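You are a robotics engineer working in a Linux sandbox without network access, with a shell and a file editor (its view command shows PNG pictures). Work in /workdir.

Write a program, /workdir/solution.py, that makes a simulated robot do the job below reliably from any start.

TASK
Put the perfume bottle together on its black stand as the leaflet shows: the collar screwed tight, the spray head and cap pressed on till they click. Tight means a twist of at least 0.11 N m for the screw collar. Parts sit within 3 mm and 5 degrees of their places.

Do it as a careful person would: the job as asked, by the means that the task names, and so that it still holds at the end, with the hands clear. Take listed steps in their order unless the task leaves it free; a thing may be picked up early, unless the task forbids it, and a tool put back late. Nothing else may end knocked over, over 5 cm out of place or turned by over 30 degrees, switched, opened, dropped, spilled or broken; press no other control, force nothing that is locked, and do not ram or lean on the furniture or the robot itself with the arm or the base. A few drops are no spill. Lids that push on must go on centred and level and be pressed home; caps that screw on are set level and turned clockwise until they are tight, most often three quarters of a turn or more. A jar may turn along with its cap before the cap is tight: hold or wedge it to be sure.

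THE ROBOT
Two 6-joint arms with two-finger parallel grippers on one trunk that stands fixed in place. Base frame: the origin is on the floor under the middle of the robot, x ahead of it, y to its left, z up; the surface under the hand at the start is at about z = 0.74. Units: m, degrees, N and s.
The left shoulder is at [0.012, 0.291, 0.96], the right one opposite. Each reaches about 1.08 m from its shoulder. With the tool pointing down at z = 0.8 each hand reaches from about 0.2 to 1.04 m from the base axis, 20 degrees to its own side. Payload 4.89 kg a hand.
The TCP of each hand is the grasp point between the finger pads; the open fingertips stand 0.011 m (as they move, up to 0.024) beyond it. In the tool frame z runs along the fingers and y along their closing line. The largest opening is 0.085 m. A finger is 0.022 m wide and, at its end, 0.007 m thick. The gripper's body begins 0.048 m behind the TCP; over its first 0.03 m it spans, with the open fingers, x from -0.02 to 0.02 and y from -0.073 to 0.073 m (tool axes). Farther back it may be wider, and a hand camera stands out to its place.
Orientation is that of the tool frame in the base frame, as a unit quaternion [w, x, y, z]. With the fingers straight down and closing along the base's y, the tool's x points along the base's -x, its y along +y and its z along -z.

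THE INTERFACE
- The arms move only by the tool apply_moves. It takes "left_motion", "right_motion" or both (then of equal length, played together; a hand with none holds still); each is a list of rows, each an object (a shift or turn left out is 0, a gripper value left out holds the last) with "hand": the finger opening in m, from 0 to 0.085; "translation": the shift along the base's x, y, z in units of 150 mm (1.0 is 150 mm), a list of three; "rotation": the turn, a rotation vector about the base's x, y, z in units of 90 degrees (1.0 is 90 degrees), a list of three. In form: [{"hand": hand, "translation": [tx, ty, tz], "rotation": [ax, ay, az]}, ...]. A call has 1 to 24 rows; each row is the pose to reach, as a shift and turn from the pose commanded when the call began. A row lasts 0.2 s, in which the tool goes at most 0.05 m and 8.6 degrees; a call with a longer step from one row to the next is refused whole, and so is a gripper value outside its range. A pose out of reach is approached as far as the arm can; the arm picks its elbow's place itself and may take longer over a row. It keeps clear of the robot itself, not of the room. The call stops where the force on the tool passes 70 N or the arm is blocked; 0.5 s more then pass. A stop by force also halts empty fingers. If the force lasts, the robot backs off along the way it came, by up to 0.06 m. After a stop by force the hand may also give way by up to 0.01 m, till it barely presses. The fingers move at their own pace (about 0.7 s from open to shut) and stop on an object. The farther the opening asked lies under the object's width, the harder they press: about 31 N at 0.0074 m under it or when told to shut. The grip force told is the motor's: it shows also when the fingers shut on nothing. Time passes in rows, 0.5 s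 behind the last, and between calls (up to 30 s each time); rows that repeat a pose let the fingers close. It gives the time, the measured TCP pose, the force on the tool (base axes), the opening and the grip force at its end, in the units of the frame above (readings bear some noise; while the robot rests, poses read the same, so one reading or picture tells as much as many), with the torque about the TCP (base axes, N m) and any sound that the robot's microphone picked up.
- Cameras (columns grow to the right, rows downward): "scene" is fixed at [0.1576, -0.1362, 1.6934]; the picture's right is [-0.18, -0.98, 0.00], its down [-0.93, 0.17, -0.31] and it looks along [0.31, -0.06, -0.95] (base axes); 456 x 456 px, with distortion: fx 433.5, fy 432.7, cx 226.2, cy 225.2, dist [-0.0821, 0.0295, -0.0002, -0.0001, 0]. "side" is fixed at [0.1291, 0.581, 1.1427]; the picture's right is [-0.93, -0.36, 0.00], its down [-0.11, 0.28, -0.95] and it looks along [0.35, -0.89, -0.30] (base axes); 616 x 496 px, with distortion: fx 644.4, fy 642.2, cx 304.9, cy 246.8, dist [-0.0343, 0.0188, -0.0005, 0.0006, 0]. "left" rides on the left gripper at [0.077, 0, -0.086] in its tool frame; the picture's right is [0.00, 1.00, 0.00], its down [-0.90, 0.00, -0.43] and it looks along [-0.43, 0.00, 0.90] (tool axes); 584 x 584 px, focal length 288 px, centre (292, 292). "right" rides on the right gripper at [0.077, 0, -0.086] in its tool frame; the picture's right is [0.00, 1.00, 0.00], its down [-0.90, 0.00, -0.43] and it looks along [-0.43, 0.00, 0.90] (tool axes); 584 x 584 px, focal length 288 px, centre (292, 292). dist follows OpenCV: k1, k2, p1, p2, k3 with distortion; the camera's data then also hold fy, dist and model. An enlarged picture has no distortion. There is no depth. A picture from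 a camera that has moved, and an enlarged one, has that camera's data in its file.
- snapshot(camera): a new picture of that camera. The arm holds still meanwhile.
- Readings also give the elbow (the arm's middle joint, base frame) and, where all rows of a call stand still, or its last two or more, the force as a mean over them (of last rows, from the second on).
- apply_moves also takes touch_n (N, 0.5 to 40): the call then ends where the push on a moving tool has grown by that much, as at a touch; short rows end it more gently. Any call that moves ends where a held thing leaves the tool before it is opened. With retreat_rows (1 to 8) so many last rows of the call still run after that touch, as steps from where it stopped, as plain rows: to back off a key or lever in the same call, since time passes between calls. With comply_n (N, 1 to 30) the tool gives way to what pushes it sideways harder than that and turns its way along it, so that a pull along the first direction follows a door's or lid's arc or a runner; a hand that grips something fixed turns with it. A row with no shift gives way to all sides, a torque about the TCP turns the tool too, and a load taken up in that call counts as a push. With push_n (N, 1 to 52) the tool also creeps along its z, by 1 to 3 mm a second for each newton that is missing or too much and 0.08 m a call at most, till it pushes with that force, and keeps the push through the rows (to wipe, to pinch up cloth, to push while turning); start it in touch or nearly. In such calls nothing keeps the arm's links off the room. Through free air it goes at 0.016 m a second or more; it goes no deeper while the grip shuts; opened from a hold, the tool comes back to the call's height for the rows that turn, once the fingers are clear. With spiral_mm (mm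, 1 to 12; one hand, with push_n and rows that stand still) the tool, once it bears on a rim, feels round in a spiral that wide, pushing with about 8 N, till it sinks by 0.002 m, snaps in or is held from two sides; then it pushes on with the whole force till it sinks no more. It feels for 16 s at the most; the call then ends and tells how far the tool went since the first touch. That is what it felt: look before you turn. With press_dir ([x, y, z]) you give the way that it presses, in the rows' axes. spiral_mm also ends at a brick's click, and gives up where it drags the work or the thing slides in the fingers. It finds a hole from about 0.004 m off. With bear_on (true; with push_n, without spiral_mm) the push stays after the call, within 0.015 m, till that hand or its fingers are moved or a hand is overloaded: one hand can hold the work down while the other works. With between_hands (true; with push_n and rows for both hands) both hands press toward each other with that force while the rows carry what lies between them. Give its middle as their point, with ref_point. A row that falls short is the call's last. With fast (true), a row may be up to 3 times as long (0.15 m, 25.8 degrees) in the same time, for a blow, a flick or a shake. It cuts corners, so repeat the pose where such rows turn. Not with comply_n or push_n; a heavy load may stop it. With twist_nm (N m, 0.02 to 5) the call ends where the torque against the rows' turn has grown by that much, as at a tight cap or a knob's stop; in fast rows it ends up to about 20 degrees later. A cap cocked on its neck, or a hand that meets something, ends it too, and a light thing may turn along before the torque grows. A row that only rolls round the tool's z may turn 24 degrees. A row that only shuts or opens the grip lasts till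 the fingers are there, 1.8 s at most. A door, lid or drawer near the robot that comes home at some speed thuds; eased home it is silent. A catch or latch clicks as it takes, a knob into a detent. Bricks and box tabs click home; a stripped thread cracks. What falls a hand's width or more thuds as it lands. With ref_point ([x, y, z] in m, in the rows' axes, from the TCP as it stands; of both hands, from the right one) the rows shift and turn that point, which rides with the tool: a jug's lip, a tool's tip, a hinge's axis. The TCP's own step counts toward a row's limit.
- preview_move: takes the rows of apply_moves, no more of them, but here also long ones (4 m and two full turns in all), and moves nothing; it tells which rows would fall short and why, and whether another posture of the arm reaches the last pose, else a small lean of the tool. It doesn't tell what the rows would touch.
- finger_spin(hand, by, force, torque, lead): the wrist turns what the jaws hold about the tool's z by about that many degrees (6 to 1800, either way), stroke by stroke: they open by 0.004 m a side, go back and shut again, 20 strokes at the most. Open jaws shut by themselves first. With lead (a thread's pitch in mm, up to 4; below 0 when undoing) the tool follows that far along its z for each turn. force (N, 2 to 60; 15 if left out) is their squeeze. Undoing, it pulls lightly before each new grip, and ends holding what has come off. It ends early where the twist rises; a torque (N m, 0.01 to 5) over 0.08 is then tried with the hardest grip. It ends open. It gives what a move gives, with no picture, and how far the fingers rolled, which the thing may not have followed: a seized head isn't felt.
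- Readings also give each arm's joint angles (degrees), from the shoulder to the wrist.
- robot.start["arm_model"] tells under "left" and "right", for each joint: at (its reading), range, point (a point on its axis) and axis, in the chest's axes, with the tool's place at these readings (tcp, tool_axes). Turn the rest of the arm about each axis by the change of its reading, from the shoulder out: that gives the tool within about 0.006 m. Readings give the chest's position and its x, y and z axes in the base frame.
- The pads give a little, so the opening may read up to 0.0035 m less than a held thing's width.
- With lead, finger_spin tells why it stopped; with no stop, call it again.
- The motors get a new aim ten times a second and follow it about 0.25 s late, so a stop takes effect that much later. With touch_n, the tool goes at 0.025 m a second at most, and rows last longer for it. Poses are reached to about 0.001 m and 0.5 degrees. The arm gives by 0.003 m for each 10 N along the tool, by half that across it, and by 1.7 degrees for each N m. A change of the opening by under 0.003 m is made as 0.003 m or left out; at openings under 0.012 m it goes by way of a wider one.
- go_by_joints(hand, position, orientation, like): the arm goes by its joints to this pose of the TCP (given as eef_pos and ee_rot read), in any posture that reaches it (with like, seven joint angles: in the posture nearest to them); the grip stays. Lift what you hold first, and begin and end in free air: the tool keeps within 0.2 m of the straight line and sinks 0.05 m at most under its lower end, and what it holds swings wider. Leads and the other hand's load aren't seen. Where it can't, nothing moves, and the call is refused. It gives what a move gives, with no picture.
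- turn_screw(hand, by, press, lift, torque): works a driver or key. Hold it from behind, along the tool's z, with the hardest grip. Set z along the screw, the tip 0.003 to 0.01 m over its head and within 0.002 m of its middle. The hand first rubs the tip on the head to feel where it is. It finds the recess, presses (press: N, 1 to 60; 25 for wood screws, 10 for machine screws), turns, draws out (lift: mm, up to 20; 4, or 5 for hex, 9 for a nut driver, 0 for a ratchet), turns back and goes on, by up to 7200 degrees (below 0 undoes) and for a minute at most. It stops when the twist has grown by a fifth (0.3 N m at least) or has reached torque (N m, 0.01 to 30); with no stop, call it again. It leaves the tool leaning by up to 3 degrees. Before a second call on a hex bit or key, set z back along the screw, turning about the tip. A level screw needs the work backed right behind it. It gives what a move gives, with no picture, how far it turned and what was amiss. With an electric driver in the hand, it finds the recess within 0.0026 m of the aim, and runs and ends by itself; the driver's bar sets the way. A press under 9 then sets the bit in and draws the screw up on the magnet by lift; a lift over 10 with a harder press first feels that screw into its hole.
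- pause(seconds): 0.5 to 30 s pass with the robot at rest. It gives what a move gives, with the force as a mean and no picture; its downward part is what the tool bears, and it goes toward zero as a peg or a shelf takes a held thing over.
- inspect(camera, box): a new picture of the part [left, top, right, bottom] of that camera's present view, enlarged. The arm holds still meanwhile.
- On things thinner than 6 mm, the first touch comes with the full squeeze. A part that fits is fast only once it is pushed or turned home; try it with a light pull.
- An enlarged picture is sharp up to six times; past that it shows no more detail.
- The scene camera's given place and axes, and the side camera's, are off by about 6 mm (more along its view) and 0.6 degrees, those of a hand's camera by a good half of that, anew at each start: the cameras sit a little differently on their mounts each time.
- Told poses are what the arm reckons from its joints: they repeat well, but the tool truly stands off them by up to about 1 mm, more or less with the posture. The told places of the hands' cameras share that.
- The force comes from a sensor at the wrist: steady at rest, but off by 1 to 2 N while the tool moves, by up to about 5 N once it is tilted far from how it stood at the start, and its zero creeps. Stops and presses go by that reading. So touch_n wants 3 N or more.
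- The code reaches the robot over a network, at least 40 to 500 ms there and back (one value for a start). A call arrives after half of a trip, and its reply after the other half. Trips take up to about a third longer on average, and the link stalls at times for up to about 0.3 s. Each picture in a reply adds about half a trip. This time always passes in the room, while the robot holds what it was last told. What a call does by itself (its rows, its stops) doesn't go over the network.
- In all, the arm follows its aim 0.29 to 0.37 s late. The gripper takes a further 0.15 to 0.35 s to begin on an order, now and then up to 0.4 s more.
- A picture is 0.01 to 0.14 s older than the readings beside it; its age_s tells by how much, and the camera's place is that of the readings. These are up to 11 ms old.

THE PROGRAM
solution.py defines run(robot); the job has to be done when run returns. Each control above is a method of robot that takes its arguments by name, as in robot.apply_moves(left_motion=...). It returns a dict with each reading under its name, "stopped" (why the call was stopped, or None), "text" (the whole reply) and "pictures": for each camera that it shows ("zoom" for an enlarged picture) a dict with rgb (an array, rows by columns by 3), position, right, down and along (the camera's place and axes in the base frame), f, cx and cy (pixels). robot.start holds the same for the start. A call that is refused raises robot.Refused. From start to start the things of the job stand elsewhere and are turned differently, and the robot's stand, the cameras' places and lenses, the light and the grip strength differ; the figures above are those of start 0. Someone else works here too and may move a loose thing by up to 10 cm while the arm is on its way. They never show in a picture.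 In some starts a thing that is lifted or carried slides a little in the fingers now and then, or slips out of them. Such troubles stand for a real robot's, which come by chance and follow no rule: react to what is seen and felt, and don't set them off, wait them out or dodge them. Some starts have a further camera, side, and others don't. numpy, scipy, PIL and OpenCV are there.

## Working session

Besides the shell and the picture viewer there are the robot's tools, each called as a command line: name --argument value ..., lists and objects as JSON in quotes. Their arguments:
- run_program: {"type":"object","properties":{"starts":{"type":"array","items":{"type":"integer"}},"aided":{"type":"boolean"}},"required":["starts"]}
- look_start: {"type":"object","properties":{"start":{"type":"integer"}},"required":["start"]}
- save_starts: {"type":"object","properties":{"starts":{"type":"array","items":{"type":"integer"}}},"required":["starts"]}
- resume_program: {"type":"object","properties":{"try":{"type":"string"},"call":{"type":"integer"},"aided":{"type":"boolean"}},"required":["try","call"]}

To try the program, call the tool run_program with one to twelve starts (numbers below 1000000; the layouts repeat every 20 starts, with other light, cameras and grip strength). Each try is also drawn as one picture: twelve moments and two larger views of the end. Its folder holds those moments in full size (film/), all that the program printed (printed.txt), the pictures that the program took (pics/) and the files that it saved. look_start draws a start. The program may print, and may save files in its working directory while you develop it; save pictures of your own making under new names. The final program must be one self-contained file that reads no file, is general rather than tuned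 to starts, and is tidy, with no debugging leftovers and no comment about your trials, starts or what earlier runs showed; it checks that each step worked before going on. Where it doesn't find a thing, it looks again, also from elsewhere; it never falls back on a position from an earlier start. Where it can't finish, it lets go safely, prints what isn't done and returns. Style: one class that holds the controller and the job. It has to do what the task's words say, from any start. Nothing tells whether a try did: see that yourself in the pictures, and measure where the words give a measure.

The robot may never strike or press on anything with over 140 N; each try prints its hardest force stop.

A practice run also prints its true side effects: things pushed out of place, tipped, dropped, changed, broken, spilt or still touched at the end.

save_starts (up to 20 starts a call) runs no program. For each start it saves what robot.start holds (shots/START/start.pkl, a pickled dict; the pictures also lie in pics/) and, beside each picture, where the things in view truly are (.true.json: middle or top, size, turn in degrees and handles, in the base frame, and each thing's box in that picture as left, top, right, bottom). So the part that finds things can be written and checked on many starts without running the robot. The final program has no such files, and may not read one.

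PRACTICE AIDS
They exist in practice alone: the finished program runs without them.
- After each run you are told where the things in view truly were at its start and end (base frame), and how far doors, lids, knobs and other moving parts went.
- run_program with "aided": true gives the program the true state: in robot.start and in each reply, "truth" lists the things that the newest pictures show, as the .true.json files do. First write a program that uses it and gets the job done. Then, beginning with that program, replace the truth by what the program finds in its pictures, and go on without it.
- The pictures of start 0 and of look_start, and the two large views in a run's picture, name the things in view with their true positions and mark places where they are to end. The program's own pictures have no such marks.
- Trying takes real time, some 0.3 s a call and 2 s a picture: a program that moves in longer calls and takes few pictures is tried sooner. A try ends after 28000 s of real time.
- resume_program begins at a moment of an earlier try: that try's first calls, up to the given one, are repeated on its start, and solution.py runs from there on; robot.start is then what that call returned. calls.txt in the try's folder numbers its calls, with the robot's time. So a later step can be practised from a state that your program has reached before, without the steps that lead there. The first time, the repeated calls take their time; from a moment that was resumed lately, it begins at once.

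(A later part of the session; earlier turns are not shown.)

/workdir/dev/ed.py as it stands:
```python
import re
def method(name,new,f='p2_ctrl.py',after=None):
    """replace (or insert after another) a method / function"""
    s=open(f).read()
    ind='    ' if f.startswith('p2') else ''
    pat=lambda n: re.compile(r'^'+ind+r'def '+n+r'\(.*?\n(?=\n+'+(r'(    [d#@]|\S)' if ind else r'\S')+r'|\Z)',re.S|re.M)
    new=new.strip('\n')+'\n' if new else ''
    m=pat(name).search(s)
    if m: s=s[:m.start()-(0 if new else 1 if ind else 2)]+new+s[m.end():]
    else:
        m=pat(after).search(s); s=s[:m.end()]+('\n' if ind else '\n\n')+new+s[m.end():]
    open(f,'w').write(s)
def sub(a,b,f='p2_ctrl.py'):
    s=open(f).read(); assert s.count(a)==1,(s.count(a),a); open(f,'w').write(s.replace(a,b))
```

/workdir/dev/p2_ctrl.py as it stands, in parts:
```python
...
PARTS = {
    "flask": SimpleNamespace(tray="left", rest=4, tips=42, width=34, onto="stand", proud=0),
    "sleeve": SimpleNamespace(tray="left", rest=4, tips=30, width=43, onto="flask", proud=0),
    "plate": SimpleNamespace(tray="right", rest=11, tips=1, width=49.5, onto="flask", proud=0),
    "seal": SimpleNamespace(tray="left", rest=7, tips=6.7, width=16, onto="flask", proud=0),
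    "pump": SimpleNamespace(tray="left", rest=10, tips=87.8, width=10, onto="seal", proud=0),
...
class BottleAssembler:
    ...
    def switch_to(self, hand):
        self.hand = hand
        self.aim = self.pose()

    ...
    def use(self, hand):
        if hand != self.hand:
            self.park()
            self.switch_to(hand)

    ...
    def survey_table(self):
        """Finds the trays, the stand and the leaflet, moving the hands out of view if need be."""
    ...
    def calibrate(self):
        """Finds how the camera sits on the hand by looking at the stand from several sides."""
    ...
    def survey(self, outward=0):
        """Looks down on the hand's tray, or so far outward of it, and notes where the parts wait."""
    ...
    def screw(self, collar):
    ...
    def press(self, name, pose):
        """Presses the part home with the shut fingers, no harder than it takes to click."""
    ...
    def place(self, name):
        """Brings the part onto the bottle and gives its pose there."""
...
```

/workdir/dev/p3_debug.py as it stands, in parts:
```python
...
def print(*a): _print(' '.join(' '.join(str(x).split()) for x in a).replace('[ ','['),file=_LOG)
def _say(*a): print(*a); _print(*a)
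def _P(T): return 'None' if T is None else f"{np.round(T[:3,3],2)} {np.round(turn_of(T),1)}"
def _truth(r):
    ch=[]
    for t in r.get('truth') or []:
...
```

```bash
cd /workdir/dev; sed -n 1,520p p2_ctrl.py
```

```text
HANDS = {"left": 1, "right": -1}
TABLE = 740
THREAD_PITCH = 2
TIGHT = 0.11

# tray: where the part waits; rest: its foot's height there; tips and width: the fingertips'
# height over its foot and its width there; onto: the part that guides it; proud: how far over
# its seat it stops before it is screwed or pressed.
PARTS = {
    "flask": SimpleNamespace(tray="left", rest=4, tips=42, width=34, onto="stand", proud=0),
    "sleeve": SimpleNamespace(tray="left", rest=4, tips=30, width=43, onto="flask", proud=0),
    "plate": SimpleNamespace(tray="right", rest=11, tips=1, width=49.5, onto="flask", proud=0),
    "seal": SimpleNamespace(tray="left", rest=7, tips=6.7, width=16, onto="flask", proud=0),
    "pump": SimpleNamespace(tray="left", rest=10, tips=87.8, width=10, onto="seal", proud=0),
    "collar": SimpleNamespace(tray="right", rest=4, tips=4, width=24.5, onto="pump", proud=6),
    "band": SimpleNamespace(tray="right", rest=4, tips=1, width=35.8, onto="collar", proud=0),
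    "head": SimpleNamespace(tray="right", rest=4, tips=1.5, width=13, onto="pump", proud=6),
    "cap": SimpleNamespace(tray="right", rest=4, tips=14, width=34, onto="collar", proud=1),
}


class BottleAssembler:
    """Works with one hand at a time while the other waits at the side."""

    def __init__(self, robot):
        self.robot = robot
        self.state = robot.start
        self.lens, self.mount = {}, {}
        for hand in HANDS:
            self.switch_to(hand)
            view = make_view(robot.start["pictures"][hand], TABLE)
            self.lens[hand], self.mount[hand] = view["lens"], inv(self.pose()) @ view["camera"]
        self.load = None
        self.clicked = False
        self.middle = None
        self.stand = None
        self.trays = {}
        self.fixtures = {}
        self.waiting = {}
        self.built = ["stand"]

    # Moving

    def switch_to(self, hand):
        self.hand = hand
        self.aim = self.pose()

    def reading(self, name):
        return self.state[f"{self.hand}_{name}"]

    def pose(self):
        w, x, y, z = self.reading("ee_rot")
        turn = Rotation.from_quat([x, y, z, w]) * Rotation.from_quat([0, 1, 0, 0])
        position = np.array(self.reading("eef_pos")) * 1000 - (0, 0, TABLE)
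        return frame(position, turn.as_rotvec(degrees=True))

    def opening(self):
        return self.reading("opening") * 1000

    def holding(self):
        return self.load is not None and self.opening() > 2

    def call(self, control, **arguments):
        reply = getattr(self.robot, control)(**arguments)
        self.state = {**self.state, **reply}
        heard = reply["text"].partition("heard:")[2]
        self.clicked |= "snap" in heard or "click" in heard
        return reply

    def move(self, *targets, opening=None, step=45, **options):
        """Goes through the targets and tells whether it got there without a stop."""
        path = [self.aim]
        for target in targets + targets[-1:] * ("touch_n" not in options):
            start = path[-1]
            change = coordinates(target) - coordinates(start)
            count = int(max(norm(change[:3]) / step, norm(change[3:]) / 7.5)) + 1
            path += [blend(start, target, row / count) for row in range(1, count + 1)]
        for poses in np.array_split(path[1:], (len(path) + 22) // 24):
            start, end = self.aim, poses[-1]
            rows = [{"translation": ((pose - start)[:3, 3] / 150).tolist(),
                     "rotation": (turn_of(pose @ inv(start)) / 90).tolist()} for pose in poses]
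            if opening is not None:
                rows[0]["hand"] = min(opening, 85) / 1000
            reply = self.call("apply_moves", **{self.hand + "_motion": rows}, **options)
            stopped, reached = reply["stopped"] or "out of reach" in reply["text"], self.pose()
            if "push_n" in options:
                self.aim = at_height(reached if stopped else end,
                                     reached[2, 3] - 0.3 * self.reading("force")[2])
            elif stopped and "touch_n" in options:
                line, gone = (end - start)[:3, 3], (reached - start)[:3, 3]
                self.aim = blend(start, end, gone @ line / (line @ line + 1e-9))
            else:
                self.aim = reached if stopped else blend(end, reached, 0.15)
            if stopped:
                return False
        return True

    def grip(self, opening):
        self.call("apply_moves", **{self.hand + "_motion": [{"hand": min(opening, 85) / 1000}]})

    def release(self):
        self.grip(self.opening() + 9)
        self.load = None

    def twist(self, axis, *angles, **options):
        """Turns about an upright axis through these angles, counted from where the hand is."""
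        local = frame(-axis[:3, 3]) @ self.aim
        yaws = np.concatenate([np.linspace(start, end, int(abs(end - start) / 7.4) + 2)[1:]
                               for start, end in zip((0,) + angles, angles)])
        return self.move(*(level(axis[:3, 3], yaw) @ local for yaw in yaws), **options)

    def travel(self, target, opening=None):
        """Goes to the target by way of a height that clears the work."""
        now = self.pose()
        below = norm(self.load[1][:3, 3]) if self.load else 24
        height = max(max(self.top(), 112) + 20 + below, now[2, 3], target[2, 3])
        lift = at_height(now, min(height, now[2, 3] + 12)), at_height(now, height)
        if height > now[2, 3] + 3 and not self.move(*lift):
            return False
        return self.move(at_height(target, height), target, opening=opening)

    def hover(self, name, pose):
        """Takes the open hand to a pose by the part, or as far over it as keeps it clear."""
        while self.room(pose, 85, name) < 5:
            pose = raised(pose, 10)
        self.travel(pose, opening=85)

    def park(self):
        self.travel(level(self.middle + (-50, 440 * HANDS[self.hand], 250)), opening=85)

    def use(self, hand):
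        if hand != self.hand:
            self.park()
            self.switch_to(hand)

    def use_hand_for(self, point):
        """Changes hands if the point is well over on the other side."""
        if HANDS[self.hand] * (point[1] - self.middle[1]) < -110:
            self.use("left" if self.hand == "right" else "right")

    # What is known of the table

    def top(self):
        return max(SEAT[name] + size_of(name)[1] for name in self.built)

    def things(self, apart_from):
        """Lists (name, pose) of the known things."""
        things = [("tray", tray) for tray in self.trays.values()]
        things += [*self.waiting.items(), *self.fixtures.items()]
        things += [(name, raised(self.stand, SEAT[name])) for name in self.built]
        return [thing for thing in things if thing[0] != apart_from]

    def room(self, pose, opening, apart_from):
        """How near a hand at this pose comes to the known things."""
        points = carry(pose, hand_points(opening))
        return min(clearance(*thing, points).min() for thing in self.things(apart_from))

    def floor_under(self, point):
        """The point of the table or of a tray's floor below this one."""
        inside = any(distance("tray", tray, (*point[:2], 2)) < 0 for tray in self.trays.values())
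        return np.array((*point[:2], 4 * inside))

    def free_spot(self, apart_from):
        """A place on the table in front of the work that is far from everything."""
        return max((self.middle + (x, y, 0) for x in (-145, -95, -45) for y in (-70, 0, 70)),
                   key=lambda spot: min(norm(spot[:2] - place[:2, 3]) - size_of(name)[0]
                                        for name, place in self.things(apart_from)))

    # Seeing

    def look(self, points, margin):
        """An enlarged view of these points from the hand's camera."""
        camera, lens = self.pose() @ self.mount[self.hand], self.lens[self.hand]
        wide, size = {"camera": camera, "lens": lens}, 2 * lens[0, 2]
        pixels = project(wide, points)
        spare = margin / min(pixel_size(wide, point) for point in points)
        low, high = np.clip((pixels.min(0) - spare, pixels.max(0) + spare), 0, size)
        half = max(40, (high - low).max() / 2)
        centre = np.clip((low + high) / 2, half, size - half)
        box = [int(edge) for edge in (*(centre - half), *(centre + half))]
        view = make_view(self.call("inspect", camera=self.hand, box=box)["pictures"]["zoom"])
        view.update(camera=self.pose() @ self.mount[self.hand], hand=self.pose(),
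                    opening=self.opening(), load=self.load)
        return view

    def look_at(self, name, pose):
        radius, height = size_of(name)
        return self.look(carry(pose, [(0, 0, 0), (0, 0, height)]), 1.4 * radius + 8)

    def overview(self, spot):
        self.hover(None, level(spot + (30, 0, 220)))
        return self.look([spot], 150)

    def survey_table(self):
        """Finds the trays, the stand and the leaflet, moving the hands out of view if need be."""
        pictures = self.robot.start["pictures"]
        for _ in range(3):
            view, scores = make_view(pictures["scene"], TABLE), {}
            for hand, side in HANDS.items():
                guesses = [level((x, side * y - 40, 0), yaw) for x in (400, 720) for y in (170, 490)
                           for yaw in range(-180, 0, 4)]
                scores[hand], self.trays[hand] = match(view, alone("tray"), guesses, 165)[0]
            middle = sum(tray[:3, 3] for tray in self.trays.values()) / 2
            guesses = [level(middle + (x, y, 0), yaw) for x in (-50, 50) for y in (-50, 50)
                       for yaw in range(-45, 45, 5)]
            scores["stand"], self.stand = match(view, alone("stand"), guesses, 52)[0]
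            if min(scores.values()) > 0.48:
                break
            for hand, side in HANDS.items():
                self.switch_to(hand)
                self.move(frame((-30, 110 * side, 0)) @ self.aim)
            pictures = self.call("snapshot", camera="scene")["pictures"]
        else:
            raise RuntimeError("the trays and the stand were not found")
        self.middle = middle
        guesses = [level(middle + (200, 0, 132), yaw) @ frame(turn=(-120, 0, 0))
                   for yaw in range(-130, -49, 2)]
        score, leaflet = match(view, alone("leaflet"), guesses, 200)[0]
        if score > 0.48:
            self.fixtures["leaflet"] = leaflet

    def calibrate(self):
        """Finds how the camera sits on the hand by looking at the stand from several sides."""
        told, free = self.mount[self.hand], (9, 9, 9, 1, 1, 3)
        for _ in range(4):
            views, sightings = [], []
            for turn, ahead, height in ((0, 30, 180), (0, 0, 78), (70, 0, 78), (-70, 0, 78),
                                        (0, 32, 78)):
                target = level(self.stand[:3, 3], turn) @ frame((ahead, 0, height))
                (self.move if views else self.travel)(target, opening=85)
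                reach, spread = (14, 2) if views else (45, 8)
                depth = 20 if len(views) < 3 else 6
                view = self.look(carry(self.stand, [(0, 0, 20)]), 45 + reach)
                ray = carry(self.stand, (0, 0, 19)) - view["camera"][:3, 3]
                guesses = [frame(ray / norm(ray) * farther) @ pose
                           for farther in range(-depth, depth + 1, 2)
                           for pose in spun("stand", self.stand, spread, 2)]
                _, seen = match(view, alone("stand"), guesses, reach, free)[0]
                score, seen = fit([view], alone("stand"), seen, free)
                views.append(view)
                sightings.append(seen)
                agreement, mount, stand = solve_mount(views, sightings, told, self.stand)
                if score < 0.4 or agreement < 0.48:
                    break
                self.mount[self.hand], self.stand = mount, stand
            else:
                return
            self.search_bottle()
        raise RuntimeError(f"the {self.hand} camera could not be checked against the stand")

    def survey(self, outward=0):
        """Looks down on the hand's tray, or so far outward of it, and notes where the parts wait."""
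        spot = self.trays[self.hand][:3, 3] + (0, outward * HANDS[self.hand], 0)
        view = self.overview(spot)
        for spread, reach in () if outward else ((4, 40), (30, 110)):
            guesses = spun("tray", self.trays[self.hand], spread, 2)
            score, tray = match(view, alone("tray"), guesses, reach)[0]
            if score > 0.4:
                self.trays[self.hand] = tray
                break
        for name, part in PARTS.items():
            if part.tray != self.hand or name in self.built:
                continue
            guesses = [guess for x, y in itertools.product(range(-105, 106, 70), repeat=2)
                       for guess in spun(name, level(spot + (x, y, part.rest)))]
            found = [pose for score, pose in match(view, waiting(name), guesses, 36)
                     if score > 0.42 and has_colour(view, name, pose)]
            if found:
                self.waiting[name] = found[0]
            elif name in self.waiting and abs(self.waiting[name][:2, 3] - spot[:2]).max() < 110:
                del self.waiting[name]
        if "pump" in self.waiting:
            self.fixtures["holder"] = at_height(self.waiting["pump"], 4)
        return view

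    def find(self, name):
        """Gives the pose of a waiting part, measured from close by."""
        part = PARTS[name]
        self.use(part.tray)
        for outward in (0, 170, 0):
            overview = self.survey(outward)
            if name not in self.waiting:
                continue
            pose = self.waiting[name]
            grasp, _ = self.plan_grasp(name, pose)
            self.hover(name, at_height(grasp, pose[2, 3] + size_of(name)[1] + 40))
            view = self.look_at(name, pose)
            found = []
            for z in {part.rest, self.floor_under(pose[:3, 3])[2]}:
                score, seen = match(view, waiting(name), spun(name, at_height(pose, z), 3, 3), 8)[0]
                agreement = match(overview, waiting(name), [seen], 0.5)[0][0]
                found.append((score + agreement, score, seen))
            _, score, pose = best_first(found)[0]
            if score > 0.42:
                return pose
            del self.waiting[name]
        return self.trace(name, self.trays[part.tray][:3, 3])

    def trace(self, name, near):
        """Gives the pose of a stray part, however it lies, searching outward from a point."""
        spots = [self.middle + (x, y, 0) for x in (-110, 50) for y in range(-340, 341, 170)]
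        for spot in [near * (1, 1, 0)] + sorted(spots, key=lambda spot: norm(spot - near)):
            self.use_hand_for(spot)
            view = self.overview(spot)
            for point in oddities(view, self.things(name), spot, span_of(name))[:3]:
                score, pose = self.examine(name, self.floor_under(point))
                if score > 0.45:
                    return pose
        raise RuntimeError(f"the {name} was not found")

    def examine(self, name, point):
        """Looks at what may be the part from three sides; gives (score, pose) for how it lies."""
        self.use_hand_for(point)
        views = []
        for yaw, back in ((80, 40), (-80, 40), (0, 10)):
            self.hover(name, level(point, yaw) @ frame((-back, 0, 120)))
            views.append(self.look([point + (0, 0, 10)], span_of(name) + 25))
        return identify(views, name, point)

    def measure_load(self):
        """Sees how the part lies in the fingers and tells whether it is still there."""
        if not self.holding():
            return False
        name, held = self.load
        view = self.look_at(name, self.pose() @ held)
        pads = view["hand"] @ frame((0, 0, -15))
        slid = [view["hand"] @ raised(held, -slide) for slide in np.arange(0, 14, 0.7)]
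        score, pose = match(view, alone(name), slid, 0.3, (0.4, 0.4, 1, 0.5, 2, 0.5), pads)[0]
        steady = fit([view], alone(name), slid[0], (1, 0.5, 0.4, 0.5, 2, 0.5), pads, 1)
        if steady[0] > score - 0.06:
            score, pose = steady
        if score < 0.5:
            tipped = [pads @ frame(turn=(0, tilt, 0)) @ inv(pads) @ guess
                      for tilt in range(-24, 25, 3) for guess in slid[::3]]
            other = match(view, alone(name), tipped, 9, (2, 0.5, 2, 0.5, 3, 0.5), pads)[0]
            if other[0] > score + 0.08:
                score, pose = other
        self.load = name, inv(view["hand"]) @ pose
        return score > 0.3

    def locate_bottle(self, coming=None):
        """Measures the bottle's place, with or without the coming part, and gives the view."""
        models = [stacked("stand", self.built, self.built)]
        top = self.top()
        lowest = np.clip(top - 35, 20, 80)
        if coming:
            foot = SEAT[coming] + PARTS[coming].proud
            models.append(models[0] + [(coming, frame((0, 0, foot)), False)])
            top = max(top, foot + size_of(coming)[1])
        view = self.look(carry(self.stand, [(0, 0, lowest), (0, 0, top)]), 45 if lowest < 30 else 34)
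        score, stand = best_first(match(view, model, spun("stand", self.stand, 12, 2), 8)[0]
                                  for model in models)[0]
        if score < 0.35:
            return None
        self.stand = level(stand[:3, 3], wrap(yaw_of(stand), 90))
        return view

    def search_bottle(self):
        """Looks for the bottle from higher up, round the place where it was last seen."""
        model = stacked("stand", self.built, self.built)
        for shift in ((0, 0, 0), (-80, 0, 0), (0, 90, 0), (0, -90, 0)):
            spot = self.stand[:3, 3] + shift
            self.travel(level(spot + (20, 0, 215 + self.top() / 2)))
            view = self.look([spot, spot + (0, 0, self.top())], 150)
            guesses = [pose for x, y in itertools.product(range(-100, 101, 50), repeat=2)
                       for pose in spun("stand", level(spot + (x, y, 0)), step=4)]
            score, stand = match(view, model, guesses, 26)[0]
            if score > 0.33:
                self.stand = stand
                return
        raise RuntimeError("the stand was not found")

    def check(self, name):
        """Looks at the bottle and gives the pose of the part on it, or None."""
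        above = max(self.top(), SEAT[name] + size_of(name)[1] + 10) + 30
        for back in (30, 10, 45):
            self.travel(self.stand @ frame((-back, 0, above)), opening=85)
            view = self.locate_bottle(name)
            if view is None:
                self.search_bottle()
                continue
            guesses = [raised(self.stand, SEAT[name] + rise) for rise in np.arange(-2, 20, 0.7)]
            score, pose = match(view, stacked(name, self.built), guesses, 0.3,
                                (0.3, 0.5, 2, 1, 1, 2))[0]
            if score > 0.42:
                return pose
        return None

    # Picking up

    def plan_grasp(self, name, pose):
        """The upright hand's pose and opening that leave the most room round the fingers."""
        part = PARTS[name]
        point = carry(pose, (0, 0, part.tips + finger_reach(part.width)))
        yaw = wrap(yaw_of(self.trays[part.tray] if is_round(name) else pose), 90)
        plans = []
        for turn, spare in itertools.product(range(-90, 91, 15 if is_round(name) else 90), (10, 5)):
            grasp, opening = level(point, yaw + turn), part.width + spare
            room = min(4, self.room(grasp, opening, name))
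            plans.append((room + spare / 5 - abs(turn) / 100 - 9 * (abs(yaw + turn) > 110),
                          grasp, opening))
        return best_first(plans)[0][1:]

    def take(self, name, pose, grasp, opening):
        """Goes down round the part and shuts the fingers, unless they meet something first."""
        self.move(grasp, touch_n=5)
        if self.pose()[2, 3] < grasp[2, 3] + 1.5:
            if opening > PARTS[name].width + 6:
                self.grip(opening - 7)
            self.grip(0)
            held = inv(self.pose()) @ pose
            self.load = name, frame(held[:3, 3] * (1, 0, 1), (0, pitch_of(held), 0))
        return self.holding()

    def pick(self, name, pose):
        """Takes an upright part from above and tells whether that worked."""
        grasp, opening = self.plan_grasp(name, pose)
        self.move(at_height(grasp, self.pose()[2, 3]),
                  at_height(grasp, pose[2, 3] + size_of(name)[1] + 30), opening=opening)
        if (self.take(name, pose, grasp, opening) and abs(self.opening() - PARTS[name].width) < 1.6
                and self.measure_load()):
            self.waiting.pop(name, None)
            self.move(raised(grasp, 90 if name == "pump" else 10), step=10)
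            return True
        self.release()
        return False

    def rearrange(self, name, pose):
        """Moves a toppled or hemmed-in part to a free place, turning it towards upright."""
        for _, grasp, opening in regrips(name, pose):
            way = [grasp @ frame((0, 0, back)) for back in (0, 12, 35)]
            if all(self.room(step, opening, name) > 1 for step in way + [raised(way[-1], 40)]):
                break
        else:
            raise RuntimeError(f"the fingers cannot get round the {name}")
        print("REGRIP", name, round(_, 1), _P(grasp), _P(inv(grasp) @ pose))  # dev
        self.waiting.pop(name, None)
        if self.travel(way[-1], opening=opening) and self.take(name, pose, grasp, opening):
            self.set_down()
        else:
            self.release()

    def set_down(self):
        """Sets the held part on a free spot of the table, or an upright pump in its holder."""
        name, held = self.load
        target, spot, approach = landing(name, held), self.free_spot(name), 12
        if name == "pump" and tilt_of(target) < 1:
            spot, approach = self.fixtures["holder"][:3, 3] + (0, 0, 16), 90
            self.move(raised(self.aim, 30), step=10)
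            self.measure_load()
        low = level(spot, 90 * HANDS[self.hand]) @ target @ inv(self.load[1])
        low = raised(low, max(-2, 1 - carry(low, hand_points(self.opening()))[:, 2].min()))
        if self.travel(raised(low, approach)):
            self.move(low, step=3, touch_n=4)
        elif self.holding():
            self.move(at_height(self.aim, 20), step=10, touch_n=4)
        self.release()

    def fetch(self, name, near):
        """Takes the part from its tray or, if it has gone astray, from near a point."""
        for attempt in range(10):
            pose = self.find(name) if near is None else self.trace(name, near)
            if tilt_of(pose) > 7 or self.room(*self.plan_grasp(name, pose), name) < 0:
                self.rearrange(name, pose)
                near = carry(self.pose(), (0, 0, -20))
            elif self.pick(name, pose):
                return
            elif attempt:
                near = pose[:3, 3]
        raise RuntimeError(f"the {name} could not be picked up")

    # Fitting

    def put(self, name):
        """Sets the held part on the bottle, unless it is lost on the way."""
        part, top = PARTS[name], self.top()
        for _ in range(5):
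            self.travel(self.stand @ frame((32, 0, top + 18)) @ inv(self.load[1]))
            if not self.holding():
                return
            view = self.locate_bottle()
            if view is None:
                self.search_bottle()
                continue
            if not self.measure_load():
                continue
            _, guide = fit([view], stacked(part.onto, self.built),
                           raised(self.stand, SEAT[part.onto]), (0.5, 0.5, 0.01, 0.01, 0.01, 1),
                           start=0.5)
            axis = at_height(guide, 0)
            lowest = axis @ inv(self.load[1])
            seat = raised(lowest, SEAT[name] + part.proud)
            if self.move(raised(lowest, top + 15), raised(lowest, top + 8)):
                self.move(raised(seat, -4), step=2, touch_n=6)
            for attempt in range(2):
                gap = self.pose()[2, 3] - seat[2, 3]
                print("GAP", name, round(gap, 1), np.round((self.pose() - seat)[:2, 3], 1))  # dev
                if not self.holding() or gap < 1 and (attempt or name != "head"):
                    return
                swing = 14 if is_round(name) else 1.5
                self.twist(axis, -swing, swing, 0, push_n=8)
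            if self.pose()[2, 3] - seat[2, 3] < np.clip(top - SEAT[name] - part.proud - 3, 1, 9):
                return
            self.move(raised(lowest, top + 8), step=5)
        raise RuntimeError(f"the {name} does not go on")

    def grip_collar(self, collar, yaw):
        """Takes the collar on the neck with the hand turned to this yaw; gives the idle torque."""
        width, foot = PARTS["collar"].width, max(collar[2, 3], SEAT["collar"])
        grasp = level((*collar[:2, 3], foot + 7 + finger_reach(width)), yaw)
        self.move(at_height(grasp, self.pose()[2, 3]), grasp, opening=width + 9, step=8)
        idle = self.reading("moment")[2]
        self.grip(0)
        return idle

    def run_down(self, collar):
        """Turns the collar down its thread, stroke by stroke, until it resists."""
        for stroke in range(10):
```

```bash
cd /workdir/dev; sed -n 518,640p p2_ctrl.py; cat p3_debug.py; cat h_drop.py; cat sm lg
```

```text
    def run_down(self, collar):
        """Turns the collar down its thread, stroke by stroke, until it resists."""
        for stroke in range(10):
            self.grip_collar(raised(collar, -stroke * THREAD_PITCH * 160 / 360), 75)
            free = self.twist(collar, -160, push_n=11, twist_nm=0.08)
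            self.release()
            if not free:
                return

    def tighten(self, collar):
        """Twists the collar, pressing down so that the stand stays put; gives the torque held."""
        idle, torques = self.grip_collar(collar, 60), [0, 0]
        for _ in range(12):
            self.twist(collar, -6, -6, push_n=12)
            torques = sorted(torques + [self.reading("moment")[2] - idle])
            print("torque", round(self.reading("moment")[2] - idle, 2))  # dev
            if torques[-2] > TIGHT + 0.055:
                break
        self.release()
        return torques[-2]

    def screw(self, collar):
        for _ in range(4):
            self.run_down(collar)
            collar = self.check("collar")
            if collar is None:
                break
            if collar[2, 3] > SEAT["collar"] + 2.2:
                # It has caught part of the way down: ease it back before going on.
                self.grip_collar(collar, -75)
                self.twist(collar, 150, push_n=8)
                self.release()
            elif self.tighten(collar) > TIGHT + 0.025:
                return
        raise RuntimeError("the collar could not be screwed tight")

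    def press(self, name, pose):
        """Presses the part home with the shut fingers, no harder than it takes to click."""
        for _ in range(3):
            top = level(carry(pose, (0, 0, size_of(name)[1] + finger_reach(0))), yaw_of(self.stand))
            self.move(raised(top, 12), opening=0)
            self.grip(0)
            self.move(raised(top, -4), step=1.5, touch_n=4)
            for force in (15, 25, 35, 45, 52):
                self.move(*[self.aim] * 5, push_n=force)
                if self.clicked:
                    break
            self.move(raised(top, 10), step=5)
            print("CLICK", name, self.clicked, force)  # dev
            pose = self.check(name)
            if pose is None:
                break
            if self.clicked and pose[2, 3] < SEAT[name] + 2.5:
                return
        raise RuntimeError(f"the {name} did not click home")

    # The job

    def place(self, name):
        """Brings the part onto the bottle and gives its pose there."""
        pose = last_held_at = None
        for _ in range(6):
            if pose is None:
                self.fetch(name, last_held_at)
            if self.load or self.pick(name, pose):
                self.clicked = False
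                self.put(name)
                self.release()
            last_held_at = self.pose()[:3, 3]
            pose = self.check(name)
            if pose is not None and pose[2, 3] < SEAT[name] + PARTS[name].proud + 2:
                return pose
        raise RuntimeError(f"the {name} could not be set in place")

    def assemble(self):
        self.survey_table()
        self.switch_to("left")
        for hand in ("right", "left"):
            self.use(hand)
            self.calibrate()
            self.survey()
        for name in PARTS:
            pose = self.place(name)
            if name == "collar":
                self.screw(pose)
            elif name in ("head", "cap"):
                self.press(name, pose)
            self.built.append(name)

    def withdraw(self):
        """Sets down whatever is still held and takes the hand clear of the work."""
        self.aim = self.pose()
        if self.holding():
            self.set_down()
        self.release()
        if self.middle is not None:
            self.park()

    def work(self):
        for stage in (self.assemble, self.withdraw):
            try:
                stage()
            except (RuntimeError, self.robot.Refused) as trouble:
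                print(_tb.format_exc())  # dev
                print(f"Stopped: {trouble}.")
        missing = [name for name in PARTS if name not in self.built]
        if missing:
            print(f"Not done: {', '.join(missing)}.")


def run(robot):
    BottleAssembler(robot).work()


# ---- development only ----
import pickle as _pk, traceback as _tb
np.set_printoptions(suppress=True, linewidth=200)
_N={'perfume stand':'stand','glass flask':'flask','lacquer sleeve':'sleeve','square shoulder plate':'plate','neck seal':'seal','pump with its dip tube':'pump','neck band':'band','screw collar':'collar','spray head':'head','round perfume cap':'cap','bottle tray':'tray_l','trim tray':'tray_r','perfume leaflet':'leaflet'}
_G={'n':0,'T':{},'in':0}
_LOG=open('log.txt','w',buffering=1); _print=print
def print(*a): _print(' '.join(' '.join(str(x).split()) for x in a).replace('[ ','['),file=_LOG)
def _say(*a): print(*a); _print(*a)
def _P(T): return 'None' if T is None else f"{np.round(T[:3,3],2)} {np.round(turn_of(T),1)}"
def _truth(r):
    ch=[]
    for t in r.get('truth') or []:
        n=_N.get(t['name'])
        if n:
            v=(round(t['centre'][0]*1000),round(t['centre'][1]*1000),round(t['foot_top_z'][0]*1000-740),round(t['foot_top_z'][1]*1000-740),round(t['yaw']),round(t['tilt']))
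            o=_G.setdefault('S',{}).get(n)
            if o is None or abs(np.array(o)-v).max()>1 or (n==_G.get('part') and o!=v): ch.append(f'{n}{v}'.replace(' ','')); _G['S'][n]=v
            _G['T'][n]=v
    if ch: print('TRUE',*ch)
_call=BottleAssembler.call
def _dcall(self,control,**a):
    r=_call(self,control,**a); _G['n']+=1; h=self.hand; _G['job']=self
    if control in('inspect','snapshot'):
        print(f"#{_G['n']} {control} {h}", r['text'].partition('heard:')[2][:30])
    else:
        p=self.pose(); o=' '.join(f'{k}={v}' for k,v in a.items() if not k.endswith('motion') and k!='hand')
        extra=[l for l in r['text'].split('\n') if l and not l.startswith(('left_','right_','chest','t:','left joints','right joints','truth','stops so far'))]
        extra=' | '.join(extra).replace("the force on the tool changed by as much as was asked; the commanded pose now lies on the row's line, as far along as the tool got",'TOUCH')
        print(f"#{_G['n']} {control[:2]} {h[0]} n{len(a.get(h+'_motion',[]))} t{r['t']}",np.round(p[:3,3],1),np.round(coordinates(p)[[4,5,3]],1),'F',r[h+'_force'],'Mz',r[h+'_moment'][2],'o',round(r[h+'_opening']*1000,1),round(r[h+'_gripper_force']),o,extra[:320])
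    _truth(r)
    return r
BottleAssembler.call=_dcall
def _save(view):
    if 'id' not in view: view['id']=_G['n']; view['fits']=[]
    d={q:view[q] for q in view if q not in('smooth','fields','rgb')}; d['truth']=dict(_G['T']); d['part']=_G.get('part')
    if 'job' in _G and _G['job'].middle is not None: d['things']=_G['job'].things(_G.get('part')); d['middle']=_G['job'].middle
    if 'jpg' not in view: d['jpg']=view['jpg']=cv2.imencode('.jpg',view['rgb'],[cv2.IMWRITE_JPEG_QUALITY,96,cv2.IMWRITE_JPEG_SAMPLING_FACTOR,cv2.IMWRITE_JPEG_SAMPLING_FACTOR_444])[1]
    _pk.dump(d,open(f"v{view['id']:03d}.pkl",'wb'))
_look=BottleAssembler.look
def _dlook(self,*a):
    v=_look(self,*a); v['asked']=a; _save(v); return v
BottleAssembler.look=_dlook
def _note(kind,view,model,pose,s,T,say=True):
    if say: print(' ',kind,model[0][0],len(model),round(s,2),_P(T))
    if 'id' not in view: _save(view)
    view['fits'].append((model,pose,T,s)); _save(view)
_fit=fit; _match=match; _solve=solve_mount
def fit(views,model,pose,*a,**k):
    s,T=_fit(views,model,pose,*a,**k)
    if not _G['in']:
        for view in views: _note('fit',view,model,pose,s,T,view is views[0])
    return s,T
def match(view,model,guesses,*a,**k):
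    _G['in']+=1; r=_match(view,model,guesses,*a,**k); _G['in']-=1
    _note('match',view,model,guesses[0],*r[0]); return r
def solve_mount(v,s,told,stand):
    r=_solve(v,s,told,stand); each=[round(_fit([dict(w,camera=w['hand']@r[1])],alone('stand'),r[2],[.01]*6)[0],2) for w in v]
    print('MOUNT',len(s),_P(inv(told)@r[1]),*each,'|',round(r[0],2)); return r
def _wrap(name):
    f=getattr(BottleAssembler,name,None)
    if f is None: return
    def g(self,*a,**k):
        if name=='place': _G['part']=a[0]
        _G['in']+=name=='examine'
        r=f(self,*a,**k)
        _G['in']-=name=='examine'
        w=a[0] if a and isinstance(a[0],str) else ''
        x=''
        if name=='measure_load' and self.load: w=self.hand; x=self.load[0]+' '+_P(self.load[1])
        if name=='check' and r is not None: x=f"rise {r[2,3]-SEAT[w]:.1f} off {np.round((r-self.stand)[:2,3],1)}"
        if name in('check','find','trace'): x+=f" true {_G['T'].get(w)}"
        print('>>',name,w,_P(r) if isinstance(r,np.ndarray) else (f'{r[0]:.2f} mid{middle_of(w,r[1]).round(1)} tilt {tilt_of(r[1]):.0f}' if name=='examine' else r),x); return r
    setattr(BottleAssembler,name,g)
for _m in 'place find pick put check measure_load screw press tighten trace examine rearrange take set_down'.split(): _wrap(_m)
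_run=run
def run(robot):
    _truth(robot.start)
    try: _run(robot)
    except Exception: print(_tb.format_exc()); _print(_tb.format_exc()[-400:])
    _print('calls',_G['n'],'built',len(_G['job'].built)-1)

# harness: lets go of each part once on the way
_put=BottleAssembler.put; _done=set()
def _dput(self,name):
    if name in _done or name in SKIP: return _put(self,name)
    _done.add(name); hand=PARTS[name].hand
    rng=np.random.default_rng(int(abs(self.stand[0,3])*1000)+len(_done))
    a=self.pose(hand); b=self.stand[:3,3]+(0,HANDS[hand]*70,0)
    p=a[:3,3]+(b-a[:3,3])*rng.uniform(0,1); p[2]=132-self.load[hand][1][2,3]
    T=level(p,rng.uniform(-60,60))@frame(turn=(0,rng.uniform(0,40),0))
    self.travel(hand,T); print('DROP',name); self.grip(hand,self.opening(hand)+12)
BottleAssembler.put=_dput
SKIP=()
#!/usr/bin/env python3
"""sm RUNNO : one summary per start"""
import sys,glob,re
for d in sorted(glob.glob(f'/workdir/runs/{sys.argv[1]}_start*'),key=lambda d:int(d.split('start')[1])):
    L=open(d+'/log.txt').read().split('\n'); out=[]; n=0; tq=[]; last={}
    for l in L:
        w=l.split()
        if l.startswith('#'):
            n=int(w[0][1:])
            if 'thud' in l: out.append(f'THUD#{n}')
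            m=re.search(r'(stopped[^|]*|out of reach)',l)
            if m and 'TOUCH' not in l and 'torque grew' not in l: out.append(f'[#{n} {m[0][:90]}]')
        elif l.startswith('GAP'):
            if abs(float(w[2]))>1: out.append(f'gap:{w[1]}{w[2]}#{n}')
        elif l.startswith('MOUNT 5'): out.append('cal'+w[-1])
        elif l.startswith(">> rearrange"): out.append(f"rearr:{w[2]}#{n}")
        elif l.startswith("DROP"): out.append(f"\n   DROP:{w[1]}#{n}")
        elif l.startswith(">> examine"): out.append(f"ex{w[3]}/{w[-1]}")
        elif l.startswith(">> trace"): out.append(f"(true {w[-1]}")
        elif l.startswith('torque'): tq.append(float(w[1]))
        elif l.startswith('>> screw'): out.append('tq%s'%sorted(tq)[-3:])
        elif l.startswith('CLICK'): out.append(w[1]+w[-1] if w[2]=='True' else w[1]+'-NOCLICK')
        elif l.startswith('>> check') and 'None true' in l: out.append(f'NOCHECK:{w[2]}#{n}')
        elif l.startswith('>>') and 'False' in l: out.append(f'{w[1]}:{w[2]}:False#{n}')
        elif l.startswith('>> measure_load'):
            v=[float(x) for x in re.findall(r'-?\d+\.\d*',l)]
            if w[4] in last:
                dv=[round(a-b,1) for a,b in zip(v,last[w[4]])]
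                if max(abs(x) for x in dv)>1.3: out.append(f'slid:{w[4]}(x{dv[0]} z{dv[2]} r{dv[4]})#{n}')
            last[w[4]]=v
        elif 'Error' in l and not 'raise' in l or 'Refused' in l: out.append(l[-120:])
        elif l.startswith(('Traceback','Not done')): out.append(l[-90:])
    print(d.split('/')[-1],n,' '.join(out))
#!/bin/bash
# lg RUN from to [width]
f=/workdir/runs/${1/_/_start}/log.txt
awk -v a=$2 -v b=$3 '/^#[0-9]/{n=substr($1,2)+0} n>=a&&n<=b' $f | cut -c1-${4:-200}
```

```bash
cd /workdir/dev; cat > /tmp/e.py <<'EOF'
from ed import *
sub("if score > 0.45:\n                    return pose","if score > 0.38:\n                    return pose")
sub("""            if score > 0.42:
                return pose
        return None""","""            if score > 0.38:
                return pose
        return None""")
method('assemble','''
    def assemble(self):
        self.survey_table()
        self.switch_to("left")
        for hand in ("right", "left"):
            self.use(hand)
            self.calibrate()
            self.survey()
        if "leaflet" in self.fixtures:
            # The scene camera misplaces the leaflet as it did the trays.
            error = self.middle - sum(tray[:3, 3] for tray in self.trays.values()) / 2
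            self.fixtures["leaflet"][:3, 3] -= error
            print("SCENE ERROR", error.round(1), _P(self.fixtures["leaflet"]))  # dev
        for name in PARTS:
            pose = self.place(name)
            if name == "collar":
                self.screw(pose)
            elif name in ("head", "cap"):
                self.press(name, pose)
            self.built.append(name)
''')
EOF
PYTHONPATH=. python /tmp/e.py; ./mk dev
```

```text
1289 ../solution.py
```

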